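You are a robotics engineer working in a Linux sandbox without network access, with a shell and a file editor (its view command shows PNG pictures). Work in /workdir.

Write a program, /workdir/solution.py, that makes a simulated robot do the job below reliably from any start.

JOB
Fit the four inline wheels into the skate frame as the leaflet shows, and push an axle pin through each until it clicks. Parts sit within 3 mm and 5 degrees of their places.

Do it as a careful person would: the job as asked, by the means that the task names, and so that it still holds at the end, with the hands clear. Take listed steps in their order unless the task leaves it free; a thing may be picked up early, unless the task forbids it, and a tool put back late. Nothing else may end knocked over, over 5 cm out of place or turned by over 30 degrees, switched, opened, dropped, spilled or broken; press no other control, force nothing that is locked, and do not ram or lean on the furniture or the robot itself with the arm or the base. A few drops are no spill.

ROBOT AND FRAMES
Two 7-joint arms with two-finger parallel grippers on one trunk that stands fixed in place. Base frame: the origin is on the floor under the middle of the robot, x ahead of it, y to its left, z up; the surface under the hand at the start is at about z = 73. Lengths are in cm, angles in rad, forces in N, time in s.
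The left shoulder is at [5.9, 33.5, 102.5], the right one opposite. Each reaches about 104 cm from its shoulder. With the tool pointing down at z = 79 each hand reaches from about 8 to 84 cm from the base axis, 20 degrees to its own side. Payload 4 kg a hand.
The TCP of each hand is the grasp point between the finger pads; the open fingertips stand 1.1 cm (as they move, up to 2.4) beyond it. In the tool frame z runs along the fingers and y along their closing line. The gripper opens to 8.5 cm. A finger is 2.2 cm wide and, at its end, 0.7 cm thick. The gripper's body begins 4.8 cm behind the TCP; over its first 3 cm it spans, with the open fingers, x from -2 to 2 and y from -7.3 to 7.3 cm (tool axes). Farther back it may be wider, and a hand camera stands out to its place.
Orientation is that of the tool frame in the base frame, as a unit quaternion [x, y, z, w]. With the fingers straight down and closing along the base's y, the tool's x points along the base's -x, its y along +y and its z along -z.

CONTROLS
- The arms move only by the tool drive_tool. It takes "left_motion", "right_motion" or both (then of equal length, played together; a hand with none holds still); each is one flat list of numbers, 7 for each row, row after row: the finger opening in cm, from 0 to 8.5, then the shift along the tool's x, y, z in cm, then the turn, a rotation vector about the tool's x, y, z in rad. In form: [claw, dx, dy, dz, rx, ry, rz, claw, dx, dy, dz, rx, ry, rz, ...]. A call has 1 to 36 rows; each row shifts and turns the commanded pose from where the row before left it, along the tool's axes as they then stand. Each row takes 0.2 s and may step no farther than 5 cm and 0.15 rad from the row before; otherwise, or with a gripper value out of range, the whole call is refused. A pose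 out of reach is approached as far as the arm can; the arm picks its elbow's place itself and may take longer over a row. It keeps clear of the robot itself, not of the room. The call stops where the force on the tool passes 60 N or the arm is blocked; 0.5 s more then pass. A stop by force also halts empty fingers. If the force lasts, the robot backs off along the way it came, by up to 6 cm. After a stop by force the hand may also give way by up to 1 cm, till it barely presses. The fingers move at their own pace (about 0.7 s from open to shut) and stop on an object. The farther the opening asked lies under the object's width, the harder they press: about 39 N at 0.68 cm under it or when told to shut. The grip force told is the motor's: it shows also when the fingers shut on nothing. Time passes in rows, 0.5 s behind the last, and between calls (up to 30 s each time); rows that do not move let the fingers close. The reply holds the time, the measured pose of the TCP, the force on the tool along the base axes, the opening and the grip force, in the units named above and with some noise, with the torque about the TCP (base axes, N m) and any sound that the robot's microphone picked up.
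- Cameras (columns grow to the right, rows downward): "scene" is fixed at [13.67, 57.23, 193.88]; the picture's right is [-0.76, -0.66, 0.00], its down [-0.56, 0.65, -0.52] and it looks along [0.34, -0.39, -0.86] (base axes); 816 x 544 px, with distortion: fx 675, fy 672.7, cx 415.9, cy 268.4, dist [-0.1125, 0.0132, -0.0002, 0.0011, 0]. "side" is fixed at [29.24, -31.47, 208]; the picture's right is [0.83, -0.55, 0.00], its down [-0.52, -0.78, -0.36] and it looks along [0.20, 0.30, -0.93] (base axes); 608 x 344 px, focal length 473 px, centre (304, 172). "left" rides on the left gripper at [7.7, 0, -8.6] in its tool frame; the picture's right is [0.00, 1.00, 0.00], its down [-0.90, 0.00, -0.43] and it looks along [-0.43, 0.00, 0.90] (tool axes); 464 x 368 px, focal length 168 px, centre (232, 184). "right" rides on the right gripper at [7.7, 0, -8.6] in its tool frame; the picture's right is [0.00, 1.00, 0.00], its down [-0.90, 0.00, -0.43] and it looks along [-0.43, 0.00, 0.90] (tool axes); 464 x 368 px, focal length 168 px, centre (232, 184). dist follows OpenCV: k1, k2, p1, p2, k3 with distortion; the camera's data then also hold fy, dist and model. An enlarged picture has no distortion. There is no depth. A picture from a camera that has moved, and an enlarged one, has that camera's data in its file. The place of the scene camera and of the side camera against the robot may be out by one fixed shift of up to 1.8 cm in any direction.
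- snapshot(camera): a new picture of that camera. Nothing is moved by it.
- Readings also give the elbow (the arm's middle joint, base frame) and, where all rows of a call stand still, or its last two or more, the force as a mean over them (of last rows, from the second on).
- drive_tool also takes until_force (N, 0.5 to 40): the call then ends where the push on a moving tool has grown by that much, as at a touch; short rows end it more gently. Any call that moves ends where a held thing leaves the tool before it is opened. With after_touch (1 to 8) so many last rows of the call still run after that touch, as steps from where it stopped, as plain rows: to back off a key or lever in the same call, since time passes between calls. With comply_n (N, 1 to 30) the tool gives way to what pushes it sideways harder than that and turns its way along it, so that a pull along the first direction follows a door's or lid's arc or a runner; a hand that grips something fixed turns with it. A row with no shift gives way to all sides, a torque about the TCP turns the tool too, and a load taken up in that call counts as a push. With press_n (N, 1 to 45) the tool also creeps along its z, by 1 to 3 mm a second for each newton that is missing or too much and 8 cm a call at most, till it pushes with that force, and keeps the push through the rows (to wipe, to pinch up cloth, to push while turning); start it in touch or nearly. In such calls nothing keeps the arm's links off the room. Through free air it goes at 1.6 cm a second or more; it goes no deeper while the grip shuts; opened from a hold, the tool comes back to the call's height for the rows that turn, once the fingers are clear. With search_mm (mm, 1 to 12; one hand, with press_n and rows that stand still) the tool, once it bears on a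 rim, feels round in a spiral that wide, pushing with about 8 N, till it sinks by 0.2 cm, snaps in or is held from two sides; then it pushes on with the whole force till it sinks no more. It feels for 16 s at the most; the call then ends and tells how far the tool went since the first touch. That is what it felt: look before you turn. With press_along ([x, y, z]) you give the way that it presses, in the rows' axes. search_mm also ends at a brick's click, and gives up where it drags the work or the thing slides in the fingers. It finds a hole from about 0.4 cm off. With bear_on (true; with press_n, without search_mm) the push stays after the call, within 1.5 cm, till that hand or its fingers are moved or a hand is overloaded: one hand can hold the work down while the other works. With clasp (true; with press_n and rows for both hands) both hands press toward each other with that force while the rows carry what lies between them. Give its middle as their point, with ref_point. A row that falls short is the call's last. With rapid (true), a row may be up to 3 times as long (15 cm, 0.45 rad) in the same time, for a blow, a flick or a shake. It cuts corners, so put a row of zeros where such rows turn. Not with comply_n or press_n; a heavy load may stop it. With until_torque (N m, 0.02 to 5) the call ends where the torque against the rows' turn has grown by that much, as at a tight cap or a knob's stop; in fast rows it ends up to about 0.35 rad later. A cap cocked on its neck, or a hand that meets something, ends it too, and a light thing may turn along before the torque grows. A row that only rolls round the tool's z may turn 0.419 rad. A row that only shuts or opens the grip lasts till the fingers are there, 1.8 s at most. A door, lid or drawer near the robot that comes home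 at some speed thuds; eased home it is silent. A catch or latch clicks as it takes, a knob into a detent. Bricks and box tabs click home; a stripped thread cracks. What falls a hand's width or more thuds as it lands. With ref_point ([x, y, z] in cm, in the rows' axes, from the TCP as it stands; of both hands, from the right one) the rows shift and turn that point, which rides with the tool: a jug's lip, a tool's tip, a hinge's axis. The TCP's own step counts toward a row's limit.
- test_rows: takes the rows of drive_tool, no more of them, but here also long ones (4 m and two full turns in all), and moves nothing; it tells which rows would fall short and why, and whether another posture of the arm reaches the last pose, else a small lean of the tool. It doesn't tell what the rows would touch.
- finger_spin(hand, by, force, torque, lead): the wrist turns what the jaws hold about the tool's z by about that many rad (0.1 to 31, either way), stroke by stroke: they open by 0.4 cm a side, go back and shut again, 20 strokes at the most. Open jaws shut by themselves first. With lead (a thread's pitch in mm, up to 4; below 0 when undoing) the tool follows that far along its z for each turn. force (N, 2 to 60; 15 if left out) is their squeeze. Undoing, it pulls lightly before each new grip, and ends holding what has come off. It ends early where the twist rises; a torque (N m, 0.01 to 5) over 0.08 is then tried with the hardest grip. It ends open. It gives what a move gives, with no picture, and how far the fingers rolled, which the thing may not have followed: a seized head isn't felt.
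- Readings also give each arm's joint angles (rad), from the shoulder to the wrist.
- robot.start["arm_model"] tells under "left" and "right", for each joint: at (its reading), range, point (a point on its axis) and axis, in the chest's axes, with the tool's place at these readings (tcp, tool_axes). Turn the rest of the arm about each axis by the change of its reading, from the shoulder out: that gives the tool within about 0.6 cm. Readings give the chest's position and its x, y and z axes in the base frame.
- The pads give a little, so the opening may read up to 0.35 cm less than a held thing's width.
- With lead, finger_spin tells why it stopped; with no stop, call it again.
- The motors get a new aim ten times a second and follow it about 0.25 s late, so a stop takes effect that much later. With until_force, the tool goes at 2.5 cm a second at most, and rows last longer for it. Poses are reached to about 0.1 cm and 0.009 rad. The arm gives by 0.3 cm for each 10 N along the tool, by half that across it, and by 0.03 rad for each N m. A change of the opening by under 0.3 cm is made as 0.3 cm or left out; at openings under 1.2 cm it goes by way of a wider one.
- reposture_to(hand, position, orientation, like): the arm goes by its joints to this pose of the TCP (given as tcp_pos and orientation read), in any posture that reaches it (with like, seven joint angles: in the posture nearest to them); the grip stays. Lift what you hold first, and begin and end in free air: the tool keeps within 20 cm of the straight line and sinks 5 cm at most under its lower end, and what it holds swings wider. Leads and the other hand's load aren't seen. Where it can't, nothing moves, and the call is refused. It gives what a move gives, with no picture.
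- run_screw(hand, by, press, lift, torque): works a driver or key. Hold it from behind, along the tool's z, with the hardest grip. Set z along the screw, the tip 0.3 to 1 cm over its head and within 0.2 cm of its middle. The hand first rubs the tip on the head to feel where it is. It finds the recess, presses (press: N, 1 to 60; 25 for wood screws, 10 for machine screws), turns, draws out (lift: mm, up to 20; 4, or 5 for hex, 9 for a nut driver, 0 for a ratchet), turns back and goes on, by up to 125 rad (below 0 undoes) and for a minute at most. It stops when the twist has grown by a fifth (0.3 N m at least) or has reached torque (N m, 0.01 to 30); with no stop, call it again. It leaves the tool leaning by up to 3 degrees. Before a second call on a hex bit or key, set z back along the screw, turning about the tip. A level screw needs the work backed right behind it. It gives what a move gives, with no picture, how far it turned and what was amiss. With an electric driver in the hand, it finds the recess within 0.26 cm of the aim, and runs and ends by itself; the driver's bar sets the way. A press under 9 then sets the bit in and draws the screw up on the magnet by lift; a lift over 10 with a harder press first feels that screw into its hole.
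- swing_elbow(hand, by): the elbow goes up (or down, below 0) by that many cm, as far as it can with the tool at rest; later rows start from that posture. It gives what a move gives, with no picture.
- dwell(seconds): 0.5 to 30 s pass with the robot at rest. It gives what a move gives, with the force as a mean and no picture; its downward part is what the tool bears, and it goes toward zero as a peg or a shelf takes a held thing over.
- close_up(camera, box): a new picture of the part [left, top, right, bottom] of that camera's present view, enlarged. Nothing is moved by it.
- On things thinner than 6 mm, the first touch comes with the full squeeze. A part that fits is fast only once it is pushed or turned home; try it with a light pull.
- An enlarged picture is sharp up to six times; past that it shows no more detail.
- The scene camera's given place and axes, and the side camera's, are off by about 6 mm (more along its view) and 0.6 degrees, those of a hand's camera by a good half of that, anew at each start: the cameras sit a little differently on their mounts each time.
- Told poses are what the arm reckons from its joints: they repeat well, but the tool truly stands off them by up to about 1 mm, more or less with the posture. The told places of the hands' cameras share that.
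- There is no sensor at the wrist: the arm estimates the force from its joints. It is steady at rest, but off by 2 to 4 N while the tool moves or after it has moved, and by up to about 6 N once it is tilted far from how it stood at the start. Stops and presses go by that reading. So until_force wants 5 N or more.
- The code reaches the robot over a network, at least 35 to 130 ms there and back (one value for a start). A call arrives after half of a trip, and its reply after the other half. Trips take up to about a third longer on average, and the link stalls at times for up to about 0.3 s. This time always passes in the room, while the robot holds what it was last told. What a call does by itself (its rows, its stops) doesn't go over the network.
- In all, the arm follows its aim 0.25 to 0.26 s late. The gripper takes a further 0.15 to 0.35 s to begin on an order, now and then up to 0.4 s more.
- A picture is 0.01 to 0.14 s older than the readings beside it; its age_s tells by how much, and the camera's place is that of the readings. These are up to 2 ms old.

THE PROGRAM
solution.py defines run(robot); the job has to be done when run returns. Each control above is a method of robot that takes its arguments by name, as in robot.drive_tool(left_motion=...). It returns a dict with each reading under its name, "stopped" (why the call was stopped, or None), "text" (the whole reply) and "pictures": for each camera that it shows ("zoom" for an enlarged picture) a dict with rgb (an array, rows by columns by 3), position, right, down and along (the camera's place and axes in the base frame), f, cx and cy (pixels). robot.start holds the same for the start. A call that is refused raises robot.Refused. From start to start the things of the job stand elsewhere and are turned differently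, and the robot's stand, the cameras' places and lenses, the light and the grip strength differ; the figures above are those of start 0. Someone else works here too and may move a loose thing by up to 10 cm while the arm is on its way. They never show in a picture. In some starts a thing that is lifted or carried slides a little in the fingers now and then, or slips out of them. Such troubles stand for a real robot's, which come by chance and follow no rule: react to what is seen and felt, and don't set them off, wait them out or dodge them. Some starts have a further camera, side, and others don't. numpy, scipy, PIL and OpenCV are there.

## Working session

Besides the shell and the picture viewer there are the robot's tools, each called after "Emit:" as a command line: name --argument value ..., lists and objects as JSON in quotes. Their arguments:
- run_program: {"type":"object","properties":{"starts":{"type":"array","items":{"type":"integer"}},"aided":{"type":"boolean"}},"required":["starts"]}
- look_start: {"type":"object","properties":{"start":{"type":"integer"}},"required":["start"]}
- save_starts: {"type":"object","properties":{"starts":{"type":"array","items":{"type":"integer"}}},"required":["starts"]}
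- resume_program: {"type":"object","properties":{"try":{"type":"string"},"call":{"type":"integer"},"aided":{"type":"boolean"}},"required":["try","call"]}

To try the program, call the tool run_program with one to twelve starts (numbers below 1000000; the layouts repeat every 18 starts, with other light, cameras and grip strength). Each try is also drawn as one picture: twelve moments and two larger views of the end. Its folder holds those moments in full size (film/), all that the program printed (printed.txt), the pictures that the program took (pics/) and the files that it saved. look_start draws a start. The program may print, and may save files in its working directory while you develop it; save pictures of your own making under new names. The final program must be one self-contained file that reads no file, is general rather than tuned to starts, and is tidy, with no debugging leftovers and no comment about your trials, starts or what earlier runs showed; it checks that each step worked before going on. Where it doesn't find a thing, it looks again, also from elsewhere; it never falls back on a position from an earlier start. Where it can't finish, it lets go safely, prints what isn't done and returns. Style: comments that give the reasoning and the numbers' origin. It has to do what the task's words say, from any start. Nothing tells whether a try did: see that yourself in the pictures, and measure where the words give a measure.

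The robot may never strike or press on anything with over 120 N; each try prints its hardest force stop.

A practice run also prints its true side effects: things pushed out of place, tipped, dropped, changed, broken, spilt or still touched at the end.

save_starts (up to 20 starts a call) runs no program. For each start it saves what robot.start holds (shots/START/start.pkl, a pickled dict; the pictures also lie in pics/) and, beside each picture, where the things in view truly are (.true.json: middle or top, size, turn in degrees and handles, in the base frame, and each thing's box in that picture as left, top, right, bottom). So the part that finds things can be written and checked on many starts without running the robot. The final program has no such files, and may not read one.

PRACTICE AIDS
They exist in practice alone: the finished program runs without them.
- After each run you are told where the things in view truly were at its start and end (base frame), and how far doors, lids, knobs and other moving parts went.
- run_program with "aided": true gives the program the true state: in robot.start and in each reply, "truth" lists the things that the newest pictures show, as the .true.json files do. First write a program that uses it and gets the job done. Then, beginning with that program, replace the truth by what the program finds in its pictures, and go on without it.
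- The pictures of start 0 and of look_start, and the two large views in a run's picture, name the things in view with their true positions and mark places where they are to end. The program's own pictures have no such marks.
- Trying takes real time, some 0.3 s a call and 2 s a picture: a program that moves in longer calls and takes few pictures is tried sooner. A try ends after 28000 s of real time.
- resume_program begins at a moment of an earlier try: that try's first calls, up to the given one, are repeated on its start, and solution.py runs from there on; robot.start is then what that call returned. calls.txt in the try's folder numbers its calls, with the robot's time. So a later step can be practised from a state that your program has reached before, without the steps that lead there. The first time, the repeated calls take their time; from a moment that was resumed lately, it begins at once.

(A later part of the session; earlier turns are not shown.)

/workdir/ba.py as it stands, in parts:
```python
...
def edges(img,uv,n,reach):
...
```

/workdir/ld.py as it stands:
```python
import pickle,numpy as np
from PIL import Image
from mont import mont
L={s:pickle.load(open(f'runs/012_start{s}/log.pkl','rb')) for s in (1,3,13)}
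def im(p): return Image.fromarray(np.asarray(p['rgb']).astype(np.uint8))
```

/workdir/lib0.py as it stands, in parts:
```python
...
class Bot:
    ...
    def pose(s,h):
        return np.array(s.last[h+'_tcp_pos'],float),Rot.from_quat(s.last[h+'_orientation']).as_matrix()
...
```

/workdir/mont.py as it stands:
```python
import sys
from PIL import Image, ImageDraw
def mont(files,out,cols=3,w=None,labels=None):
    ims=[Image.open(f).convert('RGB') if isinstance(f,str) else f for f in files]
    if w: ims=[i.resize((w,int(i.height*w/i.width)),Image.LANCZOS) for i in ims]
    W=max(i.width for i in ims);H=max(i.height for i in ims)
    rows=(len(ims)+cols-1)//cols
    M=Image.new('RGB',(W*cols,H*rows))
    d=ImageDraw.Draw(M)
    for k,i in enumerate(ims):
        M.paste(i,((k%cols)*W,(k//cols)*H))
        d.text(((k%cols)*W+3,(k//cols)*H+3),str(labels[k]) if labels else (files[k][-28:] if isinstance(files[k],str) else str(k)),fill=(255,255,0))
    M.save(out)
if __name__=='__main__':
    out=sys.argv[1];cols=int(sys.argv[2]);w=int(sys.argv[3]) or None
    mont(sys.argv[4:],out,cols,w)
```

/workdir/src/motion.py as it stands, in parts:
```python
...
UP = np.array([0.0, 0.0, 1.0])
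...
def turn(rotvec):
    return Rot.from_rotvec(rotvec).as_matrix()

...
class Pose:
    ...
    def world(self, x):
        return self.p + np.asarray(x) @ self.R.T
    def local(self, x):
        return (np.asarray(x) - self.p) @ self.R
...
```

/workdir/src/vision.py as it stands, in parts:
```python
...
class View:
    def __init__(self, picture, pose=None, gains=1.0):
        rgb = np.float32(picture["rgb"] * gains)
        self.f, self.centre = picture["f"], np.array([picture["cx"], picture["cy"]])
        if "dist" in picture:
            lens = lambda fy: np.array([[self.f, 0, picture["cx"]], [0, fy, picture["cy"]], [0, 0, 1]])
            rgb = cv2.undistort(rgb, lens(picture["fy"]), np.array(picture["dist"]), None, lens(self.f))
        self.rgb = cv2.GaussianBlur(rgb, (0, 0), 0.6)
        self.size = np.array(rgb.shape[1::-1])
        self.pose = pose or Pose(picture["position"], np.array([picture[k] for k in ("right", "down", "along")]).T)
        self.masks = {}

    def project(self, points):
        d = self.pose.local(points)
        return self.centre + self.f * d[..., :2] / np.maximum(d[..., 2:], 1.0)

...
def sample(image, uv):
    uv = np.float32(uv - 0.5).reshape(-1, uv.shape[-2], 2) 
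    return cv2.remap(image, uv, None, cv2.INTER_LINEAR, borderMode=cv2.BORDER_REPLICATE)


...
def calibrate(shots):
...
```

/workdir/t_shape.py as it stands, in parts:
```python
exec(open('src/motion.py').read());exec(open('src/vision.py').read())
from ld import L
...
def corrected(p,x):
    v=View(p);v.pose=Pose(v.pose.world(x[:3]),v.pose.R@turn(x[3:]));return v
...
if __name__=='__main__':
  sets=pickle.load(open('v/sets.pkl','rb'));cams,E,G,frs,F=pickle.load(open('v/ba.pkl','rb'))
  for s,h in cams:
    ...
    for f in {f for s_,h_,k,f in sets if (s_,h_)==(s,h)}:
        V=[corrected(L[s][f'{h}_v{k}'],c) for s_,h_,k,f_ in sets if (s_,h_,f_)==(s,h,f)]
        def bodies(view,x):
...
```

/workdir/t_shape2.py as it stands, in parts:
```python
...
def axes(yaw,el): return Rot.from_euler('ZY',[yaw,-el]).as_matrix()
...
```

View /workdir/v/b.png

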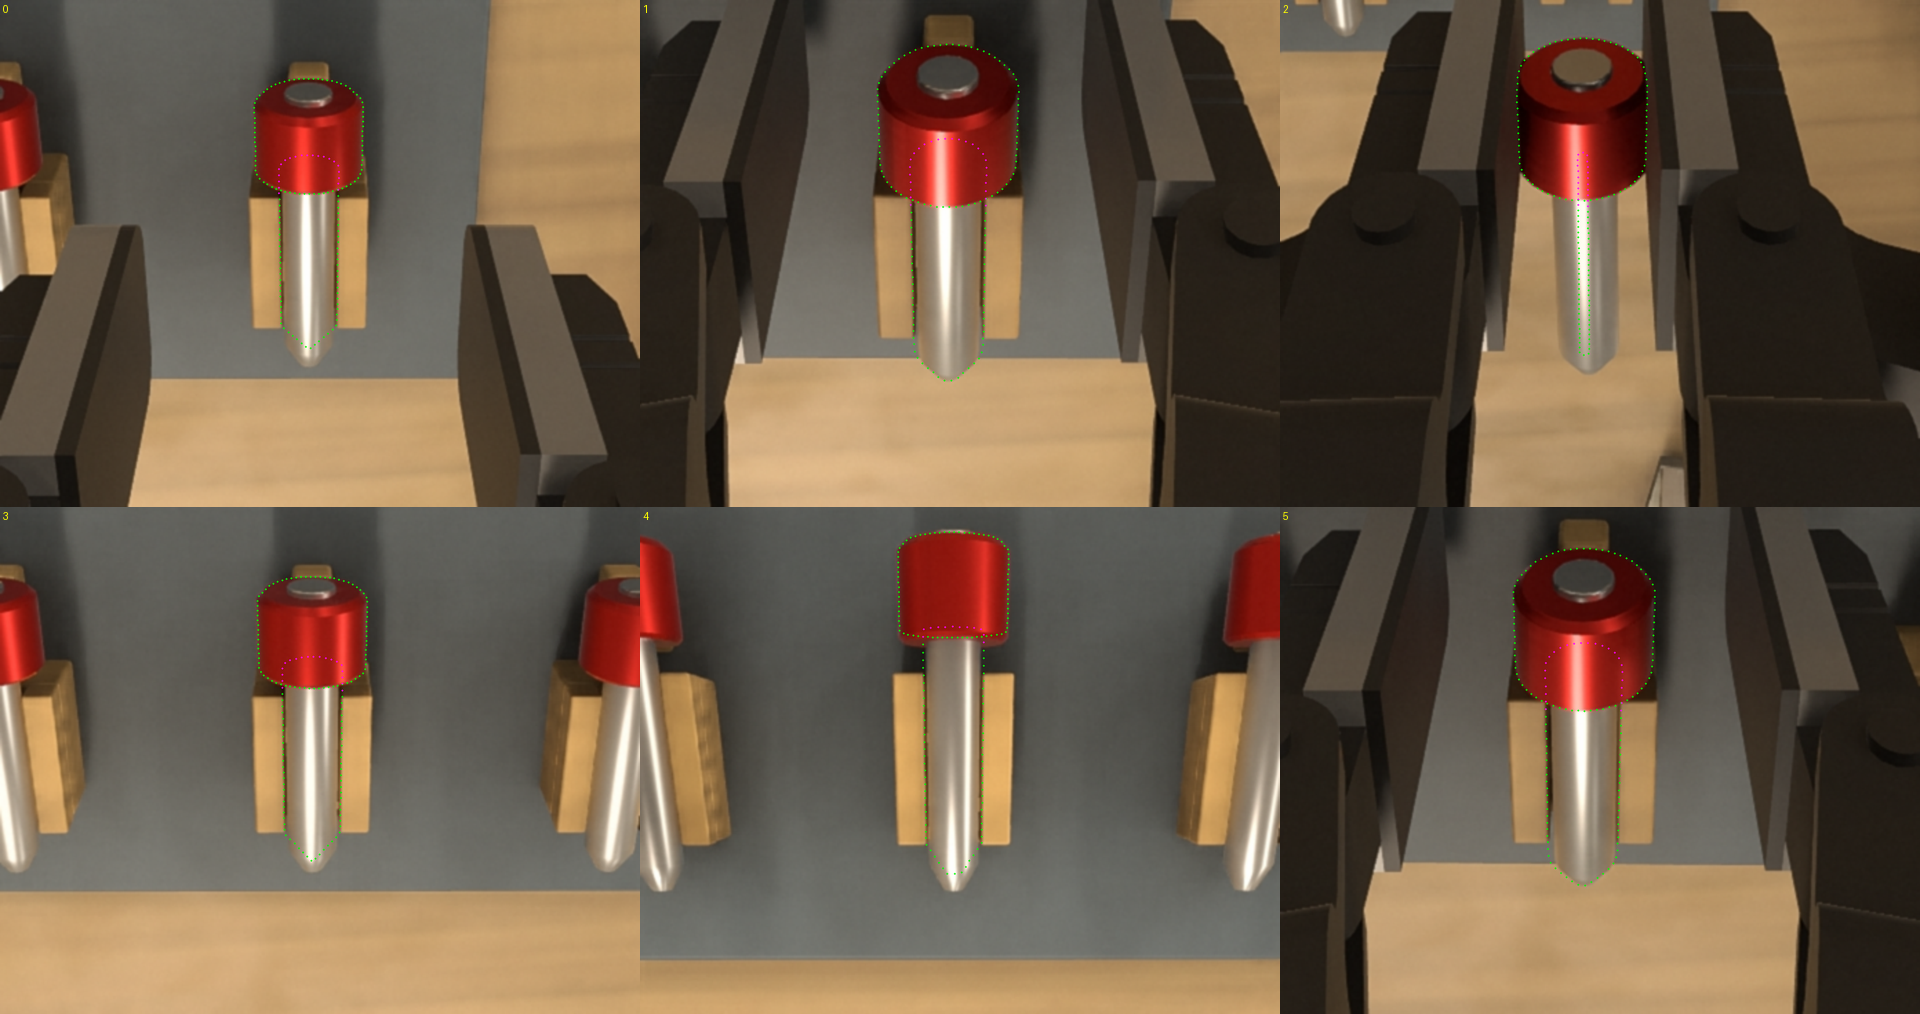

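View /workdir/v/a.png

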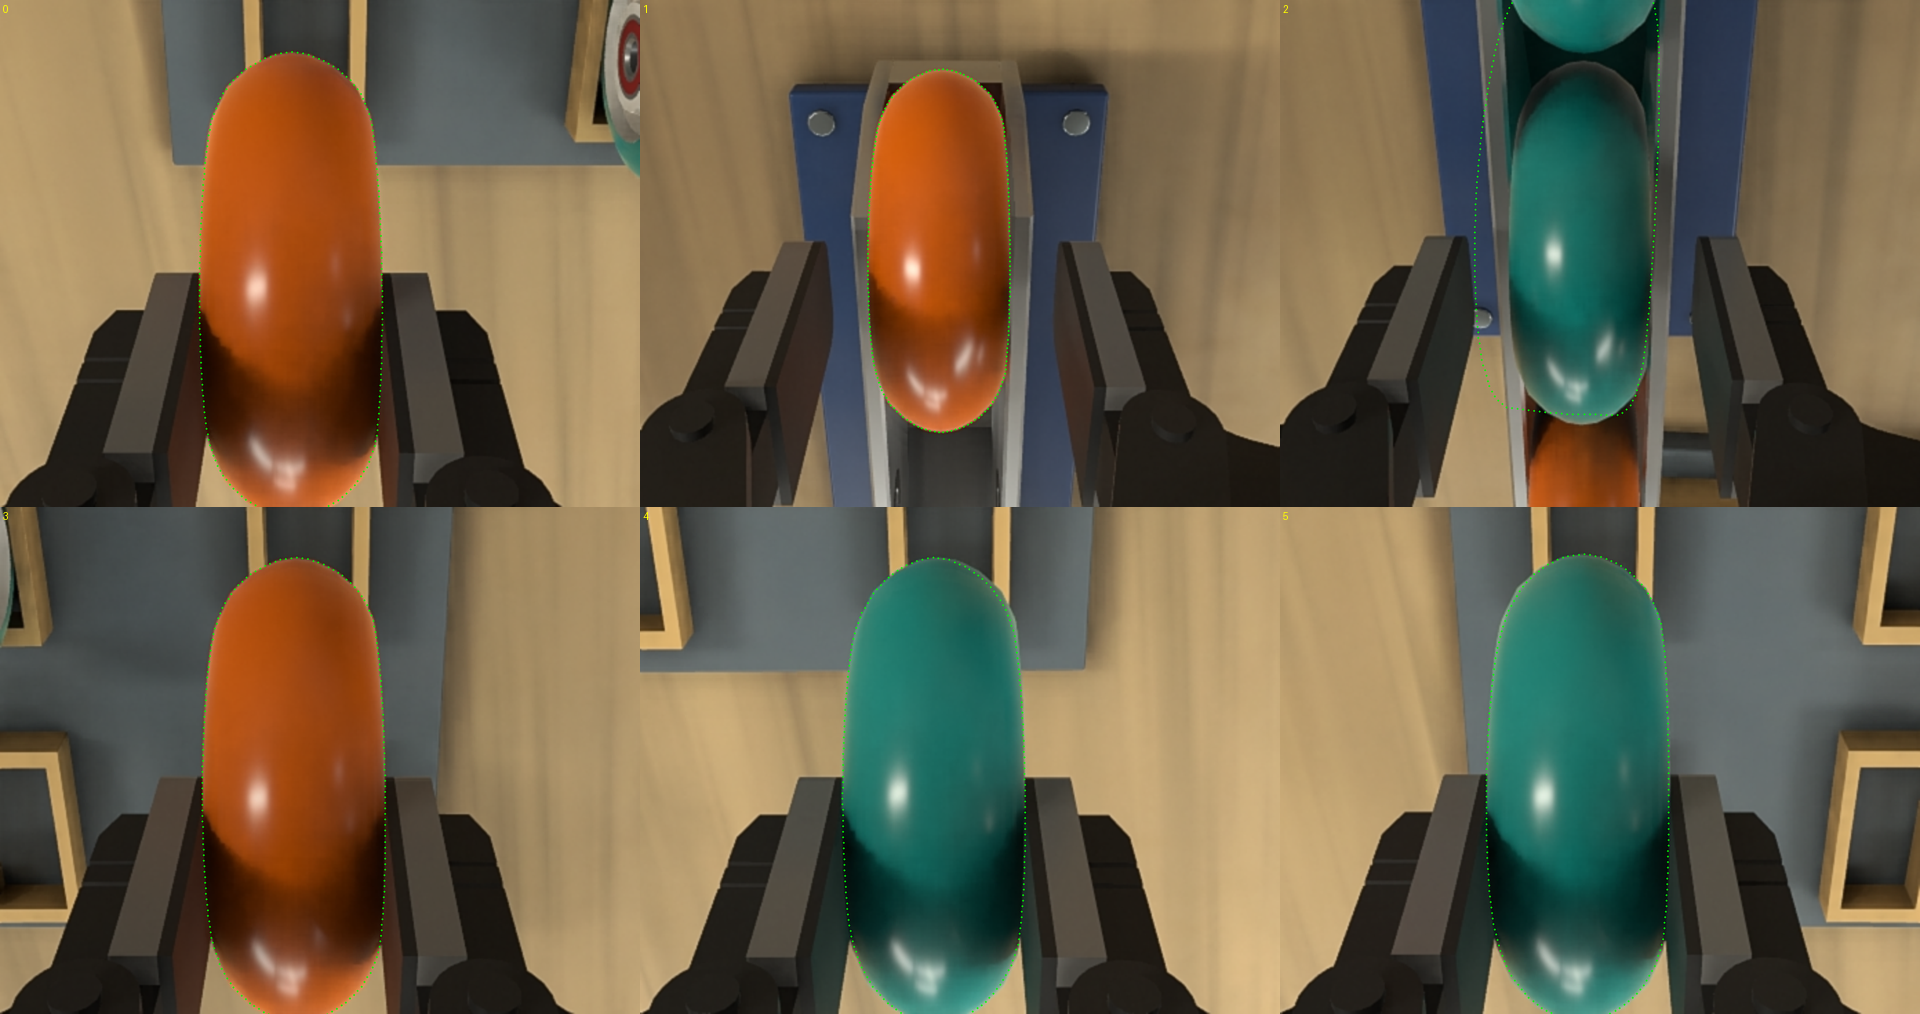

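```bash
cd /workdir && cat > t_label.py <<'EOF'
from t_shape import *
sets=pickle.load(open('v/sets.pkl','rb'));cams,E,G,frs,F=pickle.load(open('v/ba.pkl','rb'))
def label(view,P,side):
    u,z=np.meshgrid(np.arange(-3.4,3.41,.05),np.arange(76.4,78.21,.05))
    patch=sample(view.rgb,view.project(P.world(np.stack([u,0*u+side*1.62,z],-1))))
    g=np.log(patch.mean(2)+5);fine=ndimage.gaussian_filter(g,1)-ndimage.gaussian_filter(g,(1,6))
    line=abs(z-77.3)<.3
    return fine[line&(abs(u)<1.2)].std(),fine[line&(abs(u)>1.6)].std(),patch
ims=[];lab=[]
for s,h in cams:
    c,_=calibrate([(L[s][h+'_'+k],L[s][h+'_'+k].get('open',8.5)) for k in('fl','fr','o2.4')])
    for s_,h_,k,f in sets:
        if (s_,h_)!=(s,h): continue
        v=corrected(L[s][f'{h}_v{k}'],c);x=F[frs.index((s,f))];P=Pose([x[0],x[1],0],turn(UP*x[2]));e=P.local(v.pose.p)
        ang=np.degrees(np.arctan2(abs(e[1])-1.6,e[2]-77.3))
        if ang<15: continue
        a,b,patch=label(v,P,np.sign(e[1]));print(s,h,k,'LABEL' if e[1]<0 else 'plain',round(ang),round(a,4),round(b,4),round(a/(b+.002),1))
        ims.append(Image.fromarray(np.uint8(patch[::-1].clip(0,255))));lab.append(round(float(a/(b+.002)),1))
mont(ims,'v/a.png',6,274,lab)
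EOF
python3 t_label.py | sort -k4,4 -k5,5n
```

```text
3 left 5 LABEL 16 0.0079 0.0024 1.8
13 right 6 LABEL 18 0.0148 0.0049 2.1
1 right 6 LABEL 19 0.019 0.0067 2.2
13 left 1 LABEL 20 0.0087 0.0084 0.8
3 right 3 LABEL 20 0.0096 0.0037 1.7
13 left 9 LABEL 21 0.0073 0.0074 0.8
3 right 1 LABEL 21 0.0099 0.0033 1.9
3 right 9 LABEL 21 0.0076 0.0051 1.1
1 left 1 LABEL 22 0.0372 0.0066 4.3
1 left 0 LABEL 23 0.041 0.0071 4.5
1 left 9 LABEL 23 0.0351 0.0072 3.8
13 left 0 LABEL 25 0.0112 0.007 1.2
3 right 2 LABEL 25 0.014 0.0047 2.1
13 right 7 LABEL 39 0.0241 0.0059 3.1
1 right 7 LABEL 40 0.0212 0.0055 2.8
1 left 10 LABEL 49 0.0274 0.0048 4.0
13 left 10 LABEL 50 0.0076 0.0054 1.0
13 left 4 plain 15 0.0059 0.0074 0.6
1 left 5 plain 17 0.009 0.0091 0.8
3 left 1 plain 21 0.0036 0.0042 0.6
3 left 9 plain 22 0.0032 0.004 0.5
3 left 0 plain 23 0.0037 0.0048 0.5
3 right 7 plain 29 0.0046 0.0047 0.7
3 left 10 plain 49 0.0026 0.0026 0.6
```

View /workdir/v/a.png

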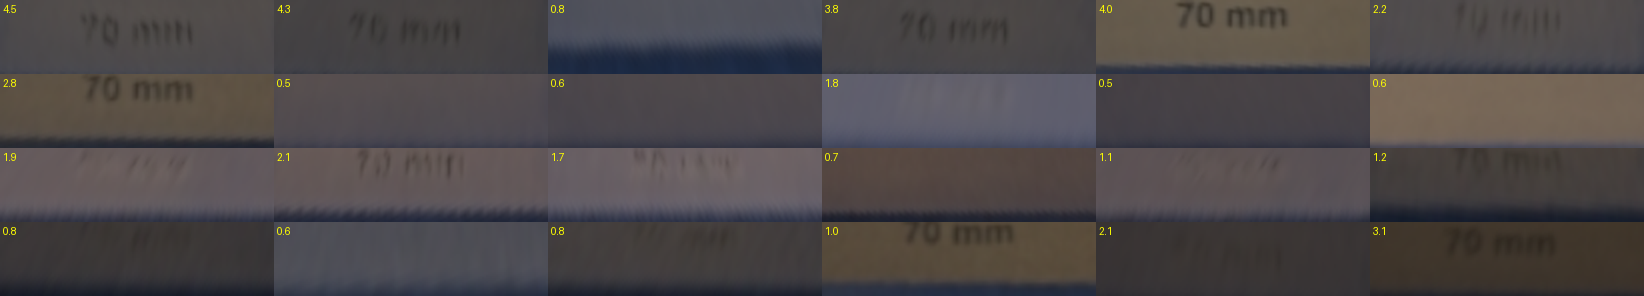

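```bash
cd /workdir
mkdir -p old && mv src/motion.py src/vision.py old/ && sed -i "s#src/motion.py#old/motion.py#; s#src/vision.py#old/vision.py#" t_*.py
cat > src/1_base.py <<'EOF'
"""Fit four inline wheels into a skate frame and click an axle pin through each.

As the leaflet shows, the orange wheels go into the two end slots, the teal ones between them,
and then the four pins go in from one side. The pins lock from the wall that bears the size label.

Everything is found in pictures: first roughly by colour, then exactly by fitting the outline of
the part's known shape. Each thing is looked at again just before it is touched, since it may have
been moved or have slid in the fingers. Lengths are in cm, angles in rad, forces in N.
"""
import itertools

import cv2
import numpy as np
from scipy import ndimage
from scipy.spatial.transform import Rotation as Rot

# The parts' sizes, measured in calibrated pictures.
TABLE = 73.0
HOLE_Z = 80.6                  # height of the frame's axle holes
SLOTS = (-11.25, -3.75, 3.75, 11.25)     # the holes' places along the frame
WALL = 1.65                    # from the frame's middle plane to a wall's outer face
WALL_TOP = 1.1                 # above the holes
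WHEEL_RADIUS, WHEEL_WIDTH = 3.5, 2.4
WHEEL_Z = 77.4                 # middle of a wheel that stands in its holder
HEAD_WIDTH, HEAD_LENGTH = 1.6, 1.3       # a pin's head, with the button on its end
SHAFT_LENGTH = 3.4
PIN_Z = 75.3                   # axis of a pin that lies on its rest

# The arm's lengths, from robot.start["arm_model"].
UPPER_ARM, FOREARM, WRIST_TO_TCP = 42.1, 31.4, 30.95
OPEN = 8.5

UP = np.array([0.0, 0.0, 1.0])


class Trouble(Exception):
    """A step did not work out; the message says what was seen or felt."""


# ---------------------------------------------------------------- geometry

def unit(v):
    return v / np.linalg.norm(v)


def distance(a, b):
    return np.linalg.norm(np.subtract(a, b), axis=-1)


def wrap(angle):
    return (angle + np.pi) % (2 * np.pi) - np.pi


def heading(yaw):
    return np.array([np.cos(yaw), np.sin(yaw), 0.0])


def turn(rotvec):
    return Rot.from_rotvec(rotvec).as_matrix()


def part_axes(yaw, rise=0.0):
    """Axes whose x points along the yaw and rises by the given angle."""
    return Rot.from_euler("ZY", [yaw, -rise]).as_matrix()


def tool_axes(yaw, pitch=0.0, roll=0.0):
    """Fingers down with the tool's -x (the side away from the camera) along the yaw.

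    Pitch swings the fingers toward the yaw about their closing line; roll turns about the yaw's line.
    """
    return Rot.from_euler("ZXY", [yaw, roll, -pitch]).as_matrix() @ np.diag([-1.0, 1.0, -1.0])


class Pose:
    """A place p and axes R (as columns) in the base frame."""

    def __init__(self, p, R):
        self.p, self.R = np.array(p, float), R

    def world(self, points):
        return self.p + np.asarray(points) @ self.R.T

    def local(self, points):
        return (np.asarray(points) - self.p) @ self.R

    def carry(self, other):
        """The pose of something that is given in this pose's axes."""
        return Pose(self.world(other.p), self.R @ other.R)

    def relative(self, other):
        return Pose(self.local(other.p), self.R.T @ other.R)

    def shifted(self, by):
        return Pose(self.p + by, self.R)

    def at_height(self, z):
        return Pose([*self.p[:2], z], self.R)

    @property
    def yaw(self):
        return np.arctan2(self.R[1, 0], self.R[0, 0])

    @property
    def rise(self):
        return np.arcsin(np.clip(self.R[2, 0], -1, 1))

    def lean_and_yaw(self):
        """Splits a tool's orientation into its lean off the vertical and the yaw of tool_axes."""
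        lean = np.cross(-UP, self.R[:, 2]) / np.sinc(np.arccos(np.clip(-self.R[2, 2], -1, 1)) / np.pi)
        front = turn(-lean) @ -self.R[:, 0]
        return lean, np.arctan2(front[1], front[0])


def holding(R, held, place):
    """The tool pose with axes R that brings the point `held` (tool axes) to `place`."""
    return Pose(place - R @ held, R)


def between(a, b, spin, step, step_turn):
    """Tool poses along the straight line from a to b, the yaw changing by `spin` on the way."""
    (lean, yaw), (last_lean, _) = a.lean_and_yaw(), b.lean_and_yaw()
    count = int(max(distance(a.p, b.p) / step, (abs(spin) + distance(lean, last_lean)) / step_turn)) + 1
    return [Pose(a.p + s * (b.p - a.p), turn(lean + s * (last_lean - lean)) @ tool_axes(yaw + s * spin))
            for s in np.arange(1, count + 1) / count]


def box(xs, ys, zs):
    return np.array(list(itertools.product(xs, ys, zs)), float)


def lathe(profile):
    """Points on the surface that a profile of (x, radius) pairs sweeps about the x axis."""
    angles = np.linspace(0, 2 * np.pi, 40, endpoint=False)
    return np.array([[x, r * np.cos(a), r * np.sin(a)] for x, r in profile for a in angles])


# Each shape has its axis along x. A pin's origin is where its head meets its shaft. The frame's
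# origin is midway between its holes, with x along it and y toward the side that takes the pins.
WHEEL = lathe((1.2 * np.sin(a), 2.2 + 1.3 * np.cos(a)) for a in np.linspace(-np.pi / 2, np.pi / 2, 13))
HEAD = lathe([(0, 0.76), (-0.04, 0.8), (-1.08, 0.8), (-1.2, 0.68)])
SHAFT = lathe([(0, 0.4), (2.9, 0.4), (3.45, 0.14)])
RING = lathe([(0, 0.85)])[:, [1, 0, 2]]                      # the black ring round an axle hole
PLATE = box((-12, 12), (-4.5, 4.5), (-7.3, -6.8))            # the frame's blue foot
CHANNEL = box((-13.8, 13.8), (-WALL, WALL), (-5.0, WALL_TOP))
# The leaflet's sheet leans back from its foot line (y), and x points away from the robot.
SHEET_HALF, SHEET_SLOPE = 21.0, np.array([14.5, 0.0, 26.5])
SHEET = np.array([[0, y, 0] + k * SHEET_SLOPE for y in (-SHEET_HALF, SHEET_HALF) for k in (0, 1)])


def fingertip(opening):
    """How far the fingertips stand beyond the TCP: they swing on 5.75 cm links, from 1.1 cm when open."""
    return np.sqrt(5.749 ** 2 - (opening / 2 - 0.57) ** 2) - 3.3


def pad(opening, side):
    """A finger pad in tool axes: 2.2 wide, 3.75 long and 0.65 thick, its tip's corners rounded by 0.5."""
    tip = fingertip(opening)
    face = [(k * (0.6 + 0.5 * np.cos(a)), tip - 0.5 + 0.5 * np.sin(a))
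            for k in (-1, 1) for a in np.linspace(0, np.pi / 2, 8)]
    face += [(-1.1, tip - 3.75), (1.1, tip - 3.75)]
    return np.array([[x, side * (opening / 2 + y), z] for x, z in face for y in (0, 0.65)])


EOF
cat > src/2_vision.py <<'EOF'
# ---------------------------------------------------------------- seeing

# Where a hand camera nominally sits, in tool axes; its own axes are right, down and along.
MOUNT = Pose([7.69, 0.0, -8.6], np.array([[0, 1, 0], [-0.9028, 0, -0.4301], [-0.4301, 0, 0.9028]]).T)
HAND_PICTURE, HAND_FOCUS = np.array([464, 368]), 168.0
# Hue range in degrees and least saturation, once the table's wood is balanced to WOOD. Wood and
# orange share a hue and differ by saturation (about 0.4 against 0.8).
COLOURS = {"blue": (208, 245, 0.3), "teal": (150, 200, 0.35), "orange": (12, 34, 0.64),
           "red": (-20, 12, 0.45), "wood": (22, 48, 0.2)}
WOOD = np.array([175.0, 147.0, 108.0])


def sample(image, uv):
    """Reads an image at pixel places (any shape, ending in 2); pixel centres lie at halves."""
    values = cv2.remap(image, np.float32(uv - 0.5).reshape(-1, uv.shape[-2], 2), None,
                       cv2.INTER_LINEAR, borderMode=cv2.BORDER_REPLICATE)
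    return values.reshape(uv.shape[:-1] + image.shape[2:])


class View:
    """A picture, free of distortion, with the camera that took it."""

    def __init__(self, picture, pose=None, gains=1.0):
        rgb = np.float32(picture["rgb"] * gains)
        self.f, self.centre = picture["f"], np.array([picture["cx"], picture["cy"]])
        if "dist" in picture:
            lens, square = (np.array([[self.f, 0, picture["cx"]], [0, fy, picture["cy"]], [0, 0, 1]])
                            for fy in (picture["fy"], self.f))
            rgb = cv2.undistort(rgb, lens, np.array(picture["dist"]), None, square)
        self.rgb = cv2.GaussianBlur(rgb, (0, 0), 0.6)
        self.size = np.array(rgb.shape[1::-1])
        self.pose = pose or Pose(picture["position"], np.array([picture[k] for k in ("right", "down", "along")]).T)
        self.masks = {}

    def project(self, points):
        d = self.pose.local(points)
        return self.centre + self.f * d[..., :2] / np.maximum(d[..., 2:], 1.0)

    def on_level(self, uv, z):
        rays = np.c_[(uv - self.centre) / self.f, np.ones(len(uv))] @ self.pose.R.T
        return self.pose.p + rays * ((z - self.pose.p[2]) / np.minimum(rays[:, 2:], -0.05))

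    def inside(self, uv, margin=0):
        return ((uv > margin) & (uv < self.size - margin)).all(-1)

    def mask(self, colour):
        if colour not in self.masks:
            low, high, least = COLOURS[colour]
            hue, saturation, value = cv2.split(cv2.cvtColor(self.rgb, cv2.COLOR_RGB2HSV))
            self.masks[colour] = np.float32(((hue - low) % 360 < high - low) & (saturation > least) & (value > 25))
        return self.masks[colour]

    def shadow(self, solids):
        """The pixels that convex solids cover, with a margin of 3 pixels."""
        covered = np.zeros(self.size[::-1], np.float32)
        for points in solids:
            cv2.fillConvexPoly(covered, cv2.convexHull(np.int32(self.project(points))), 1)
        return cv2.dilate(covered, np.ones((7, 7)))

    def past(self, solids):
        """A test for points that the given solids do not hide."""
        covered = self.shadow(solids)
        return lambda points: sample(covered, self.project(points)) < 0.5

    def patches(self, colour, z, leaflet, gap=0.0):
        """Patches of a colour, laid onto the level z, as (points, area); `gap` cm is bridged.

        The leaflet's print shows the same colours and is left out.
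        """
        mask = self.mask(colour) * (1 - self.shadow([leaflet.world(SHEET)] if leaflet else []))
        reach = 1 + int(gap * self.f / (self.pose.p[2] - z))
        labels = cv2.connectedComponents(cv2.dilate(np.uint8(mask), np.ones((reach, reach))))[1] * (mask > 0)
        found = []
        for k, area in enumerate(ndimage.find_objects(labels), 1):
            uv = np.argwhere(labels[area] == k)[:, ::-1] + [area[1].start + 0.5, area[0].start + 0.5]
            points = self.on_level(uv, z)
            depth = self.pose.local(points)[:, 2]
            if len(uv) > 5:
                found.append((points, (depth ** 3).sum() / self.f ** 2 / (self.pose.p[2] - z)))
        return found


def white_balance(picture):
    """Gains that take the table's wood, the bulk of an overview, to a standard colour."""
    view = View(picture)
    wood = view.rgb[view.mask("wood") > 0]
    return WOOD / np.median(wood, axis=0) if len(wood) > 500 else 1.0


def outline(uv, count):
    """Evenly spaced spots on the convex hull of uv: a function that picks them, and outward normals."""
    first = cv2.convexHull(np.float32(uv), returnPoints=False)[:, 0]
    second = np.roll(first, -1)
    side = uv[second] - uv[first]
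    length = np.linalg.norm(side, axis=1) + 1e-9
    spots = (np.arange(count) + 0.5) / count * length.sum()
    k = np.searchsorted(np.cumsum(length), spots)
    share = ((np.cumsum(length)[k] - spots) / length[k])[:, None]
    return (lambda p: p[first[k]] * share + p[second[k]] * (1 - share)), side[k, ::-1] * [1, -1] / length[k, None]


def find_edges(view, uv, normals, colour, reach, fringe):
    """How far along each normal the best edge lies, and whether there is one.

    A colour's edge must have that colour `fringe` pixels inside and not outside (a glossy rim looks
    grey); a "dark" edge brightens outward; any other name takes any edge.
    """
    t = np.arange(-reach - fringe, reach + fringe + 0.1, 0.5)
    line = uv[:, None] + t[:, None] * normals[:, None]
    aside = normals[:, None, ::-1] * [1, -1]
    profile = sum(sample(view.rgb, line + k * aside) for k in (-1, 0, 1)) / 3
    slope = 2 * ndimage.gaussian_filter1d(profile, 1.2, axis=1, order=1, mode="nearest")
    strength = np.maximum(slope.mean(2), 0) if colour == "dark" else np.sqrt((slope ** 2).mean(2))
    score = strength * np.exp(-0.5 * (t / (reach + 1)) ** 2)
    if colour in COLOURS:
        within = sample(view.mask(colour), line)
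        score *= np.roll(within, 2 * fringe, 1) - np.roll(within, -2 * fringe, 1) > 0.5
    score *= (strength >= np.roll(strength, 1, 1)) & (strength > np.roll(strength, -1, 1)) & (abs(t) <= reach)
    k = np.clip(score.argmax(1), 1, len(t) - 2)
    a, b, c = (strength[np.arange(len(k)), k + j] for j in (-1, 0, 1))
    # A slope under 2.5 grey levels a pixel is grain.
    return t[k] + 0.25 * (a - c) / np.minimum(a - 2 * b + c, -1e-9), score.max(1) > 2.5


def fit(views, solids, start, spread, capture):
    """Moves convex solids until their outlines lie on the pictures' edges.

    solids(x) lists their points for the parameters x, and solids.looks tells for each its colour,
    the number of spots to use and a test for spots that can be seen. `spread` is the doubt about
    `start`; edges are sought within `capture` cm at first. Returns x and the share of the outline
    that found its edge.
    """
    raise NotImplementedError
EOF
echo
```

```text
(no output)
```

```bash
cd /workdir && ls -la . src old v 2>/dev/null | head -120 && cat src/1_base.py
```

```text
.:
total 128
drwxr-xr-x  9 agent agent 4096 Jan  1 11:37 .
drwxr-xr-x 22 root  root  4096 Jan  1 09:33 ..
-rw-r--r--  1 agent agent 4544 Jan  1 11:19 ba.py
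-rw-r--r--  1 agent agent 1328 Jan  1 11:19 ba2.py
-rw-r--r--  1 agent agent 2055 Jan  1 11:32 col.py
-rw-r--r--  1 agent agent 1106 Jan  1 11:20 fg.py
-rw-r--r--  1 agent agent 1158 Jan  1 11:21 fg2.py
-rw-r--r--  1 agent agent 2431 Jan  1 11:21 fg3.py
-rw-r--r--  1 agent agent 3010 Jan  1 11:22 fg4.py
-rw-r--r--  1 agent agent 3717 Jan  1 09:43 geo.py
-rw-r--r--  1 agent agent  220 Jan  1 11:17 ld.py
-rw-r--r--  1 agent agent 1030 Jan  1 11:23 lf.py
-rw-r--r--  1 agent agent 2449 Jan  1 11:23 lf2.py
-rw-r--r--  1 agent agent 3167 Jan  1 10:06 lib0.py
-rw-r--r--  1 agent agent  779 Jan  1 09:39 mont.py
drwxr-xr-x  2 agent agent 4096 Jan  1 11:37 old
drwxr-xr-x  2 agent agent 4096 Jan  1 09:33 pics
-rw-r--r--  1 agent agent 1427 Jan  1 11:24 reach.py
drwxr-xr-x 17 agent agent 4096 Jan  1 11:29 runs
drwxr-xr-x 20 agent agent 4096 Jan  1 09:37 shots
-rw-r--r--  1 agent agent 6529 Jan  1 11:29 solution.py
drwxr-xr-x  2 agent agent 4096 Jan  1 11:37 src
drwxr-xr-x  3 agent agent 4096 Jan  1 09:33 start0
-rw-r--r--  1 agent agent  889 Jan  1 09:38 summ.py
-rw-r--r--  1 agent agent  970 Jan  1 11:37 t_cal.py
-rw-r--r--  1 agent agent 1166 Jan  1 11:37 t_label.py
-rw-r--r--  1 agent agent 2069 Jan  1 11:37 t_shape.py
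-rw-r--r--  1 agent agent 1795 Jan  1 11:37 t_shape2.py
drwxr-xr-x  2 agent agent 4096 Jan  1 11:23 v

old:
total 24
drwxr-xr-x 2 agent agent 4096 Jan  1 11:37 .
drwxr-xr-x 9 agent agent 4096 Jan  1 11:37 ..
-rw-r--r-- 1 agent agent 5338 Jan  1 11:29 motion.py
-rw-r--r-- 1 agent agent 6773 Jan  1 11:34 vision.py

src:
total 24
drwxr-xr-x 2 agent agent 4096 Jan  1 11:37 .
drwxr-xr-x 9 agent agent 4096 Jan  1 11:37 ..
-rw-r--r-- 1 agent agent 6250 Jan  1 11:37 1_base.py
-rw-r--r-- 1 agent agent 6791 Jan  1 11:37 2_vision.py

v:
total 3192
drwxr-xr-x 2 agent agent    4096 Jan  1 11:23 .
drwxr-xr-x 9 agent agent    4096 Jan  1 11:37 ..
-rw-r--r-- 1 agent agent  172628 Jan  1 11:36 a.png
-rw-r--r-- 1 agent agent 1298550 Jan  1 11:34 b.png
-rw-r--r-- 1 agent agent    1033 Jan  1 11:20 ba.pkl
-rw-r--r-- 1 agent agent 1762788 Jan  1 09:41 c.png
-rw-r--r-- 1 agent agent     768 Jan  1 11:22 fg4.pkl
-rw-r--r-- 1 agent agent    1130 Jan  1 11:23 leaf.pkl
-rw-r--r-- 1 agent agent    3281 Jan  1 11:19 sets.pkl
"""Fit four inline wheels into a skate frame and click an axle pin through each.

As the leaflet shows, the orange wheels go into the two end slots, the teal ones between them,
and then the four pins go in from one side. The pins lock from the wall that bears the size label.

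Everything is found in pictures: first roughly by colour, then exactly by fitting the outline of
the part's known shape. Each thing is looked at again just before it is touched, since it may have
been moved or have slid in the fingers. Lengths are in cm, angles in rad, forces in N.
"""
import itertools

import cv2
import numpy as np
from scipy import ndimage
from scipy.spatial.transform import Rotation as Rot

# The parts' sizes, measured in calibrated pictures.
TABLE = 73.0
HOLE_Z = 80.6                  # height of the frame's axle holes
SLOTS = (-11.25, -3.75, 3.75, 11.25)     # the holes' places along the frame
WALL = 1.65                    # from the frame's middle plane to a wall's outer face
WALL_TOP = 1.1                 # above the holes
WHEEL_RADIUS, WHEEL_WIDTH = 3.5, 2.4
WHEEL_Z = 77.4                 # middle of a wheel that stands in its holder
HEAD_WIDTH, HEAD_LENGTH = 1.6, 1.3       # a pin's head, with the button on its end
SHAFT_LENGTH = 3.4
PIN_Z = 75.3                   # axis of a pin that lies on its rest

# The arm's lengths, from robot.start["arm_model"].
UPPER_ARM, FOREARM, WRIST_TO_TCP = 42.1, 31.4, 30.95
OPEN = 8.5

UP = np.array([0.0, 0.0, 1.0])


class Trouble(Exception):
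    """A step did not work out; the message says what was seen or felt."""


# ---------------------------------------------------------------- geometry

def unit(v):
    return v / np.linalg.norm(v)


def distance(a, b):
    return np.linalg.norm(np.subtract(a, b), axis=-1)


def wrap(angle):
    return (angle + np.pi) % (2 * np.pi) - np.pi


def heading(yaw):
    return np.array([np.cos(yaw), np.sin(yaw), 0.0])


def turn(rotvec):
    return Rot.from_rotvec(rotvec).as_matrix()


def part_axes(yaw, rise=0.0):
    """Axes whose x points along the yaw and rises by the given angle."""
    return Rot.from_euler("ZY", [yaw, -rise]).as_matrix()


def tool_axes(yaw, pitch=0.0, roll=0.0):
    """Fingers down with the tool's -x (the side away from the camera) along the yaw.

    Pitch swings the fingers toward the yaw about their closing line; roll turns about the yaw's line.
    """
    return Rot.from_euler("ZXY", [yaw, roll, -pitch]).as_matrix() @ np.diag([-1.0, 1.0, -1.0])


class Pose:
    """A place p and axes R (as columns) in the base frame."""

    def __init__(self, p, R):
        self.p, self.R = np.array(p, float), R

    def world(self, points):
        return self.p + np.asarray(points) @ self.R.T

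    def local(self, points):
        return (np.asarray(points) - self.p) @ self.R

    def carry(self, other):
        """The pose of something that is given in this pose's axes."""
        return Pose(self.world(other.p), self.R @ other.R)

    def relative(self, other):
        return Pose(self.local(other.p), self.R.T @ other.R)

    def shifted(self, by):
        return Pose(self.p + by, self.R)

    def at_height(self, z):
        return Pose([*self.p[:2], z], self.R)

    @property
    def yaw(self):
        return np.arctan2(self.R[1, 0], self.R[0, 0])

    @property
    def rise(self):
        return np.arcsin(np.clip(self.R[2, 0], -1, 1))

    def lean_and_yaw(self):
        """Splits a tool's orientation into its lean off the vertical and the yaw of tool_axes."""
        lean = np.cross(-UP, self.R[:, 2]) / np.sinc(np.arccos(np.clip(-self.R[2, 2], -1, 1)) / np.pi)
        front = turn(-lean) @ -self.R[:, 0]
        return lean, np.arctan2(front[1], front[0])


def holding(R, held, place):
    """The tool pose with axes R that brings the point `held` (tool axes) to `place`."""
    return Pose(place - R @ held, R)


def between(a, b, spin, step, step_turn):
    """Tool poses along the straight line from a to b, the yaw changing by `spin` on the way."""
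    (lean, yaw), (last_lean, _) = a.lean_and_yaw(), b.lean_and_yaw()
    count = int(max(distance(a.p, b.p) / step, (abs(spin) + distance(lean, last_lean)) / step_turn)) + 1
    return [Pose(a.p + s * (b.p - a.p), turn(lean + s * (last_lean - lean)) @ tool_axes(yaw + s * spin))
            for s in np.arange(1, count + 1) / count]


def box(xs, ys, zs):
    return np.array(list(itertools.product(xs, ys, zs)), float)


def lathe(profile):
    """Points on the surface that a profile of (x, radius) pairs sweeps about the x axis."""
    angles = np.linspace(0, 2 * np.pi, 40, endpoint=False)
    return np.array([[x, r * np.cos(a), r * np.sin(a)] for x, r in profile for a in angles])


# Each shape has its axis along x. A pin's origin is where its head meets its shaft. The frame's
# origin is midway between its holes, with x along it and y toward the side that takes the pins.
WHEEL = lathe((1.2 * np.sin(a), 2.2 + 1.3 * np.cos(a)) for a in np.linspace(-np.pi / 2, np.pi / 2, 13))
HEAD = lathe([(0, 0.76), (-0.04, 0.8), (-1.08, 0.8), (-1.2, 0.68)])
SHAFT = lathe([(0, 0.4), (2.9, 0.4), (3.45, 0.14)])
RING = lathe([(0, 0.85)])[:, [1, 0, 2]]                      # the black ring round an axle hole
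PLATE = box((-12, 12), (-4.5, 4.5), (-7.3, -6.8))            # the frame's blue foot
CHANNEL = box((-13.8, 13.8), (-WALL, WALL), (-5.0, WALL_TOP))
# The leaflet's sheet leans back from its foot line (y), and x points away from the robot.
SHEET_HALF, SHEET_SLOPE = 21.0, np.array([14.5, 0.0, 26.5])
SHEET = np.array([[0, y, 0] + k * SHEET_SLOPE for y in (-SHEET_HALF, SHEET_HALF) for k in (0, 1)])


def fingertip(opening):
    """How far the fingertips stand beyond the TCP: they swing on 5.75 cm links, from 1.1 cm when open."""
    return np.sqrt(5.749 ** 2 - (opening / 2 - 0.57) ** 2) - 3.3


def pad(opening, side):
    """A finger pad in tool axes: 2.2 wide, 3.75 long and 0.65 thick, its tip's corners rounded by 0.5."""
    tip = fingertip(opening)
    face = [(k * (0.6 + 0.5 * np.cos(a)), tip - 0.5 + 0.5 * np.sin(a))
            for k in (-1, 1) for a in np.linspace(0, np.pi / 2, 8)]
    face += [(-1.1, tip - 3.75), (1.1, tip - 3.75)]
    return np.array([[x, side * (opening / 2 + y), z] for x, z in face for y in (0, 0.65)])
```

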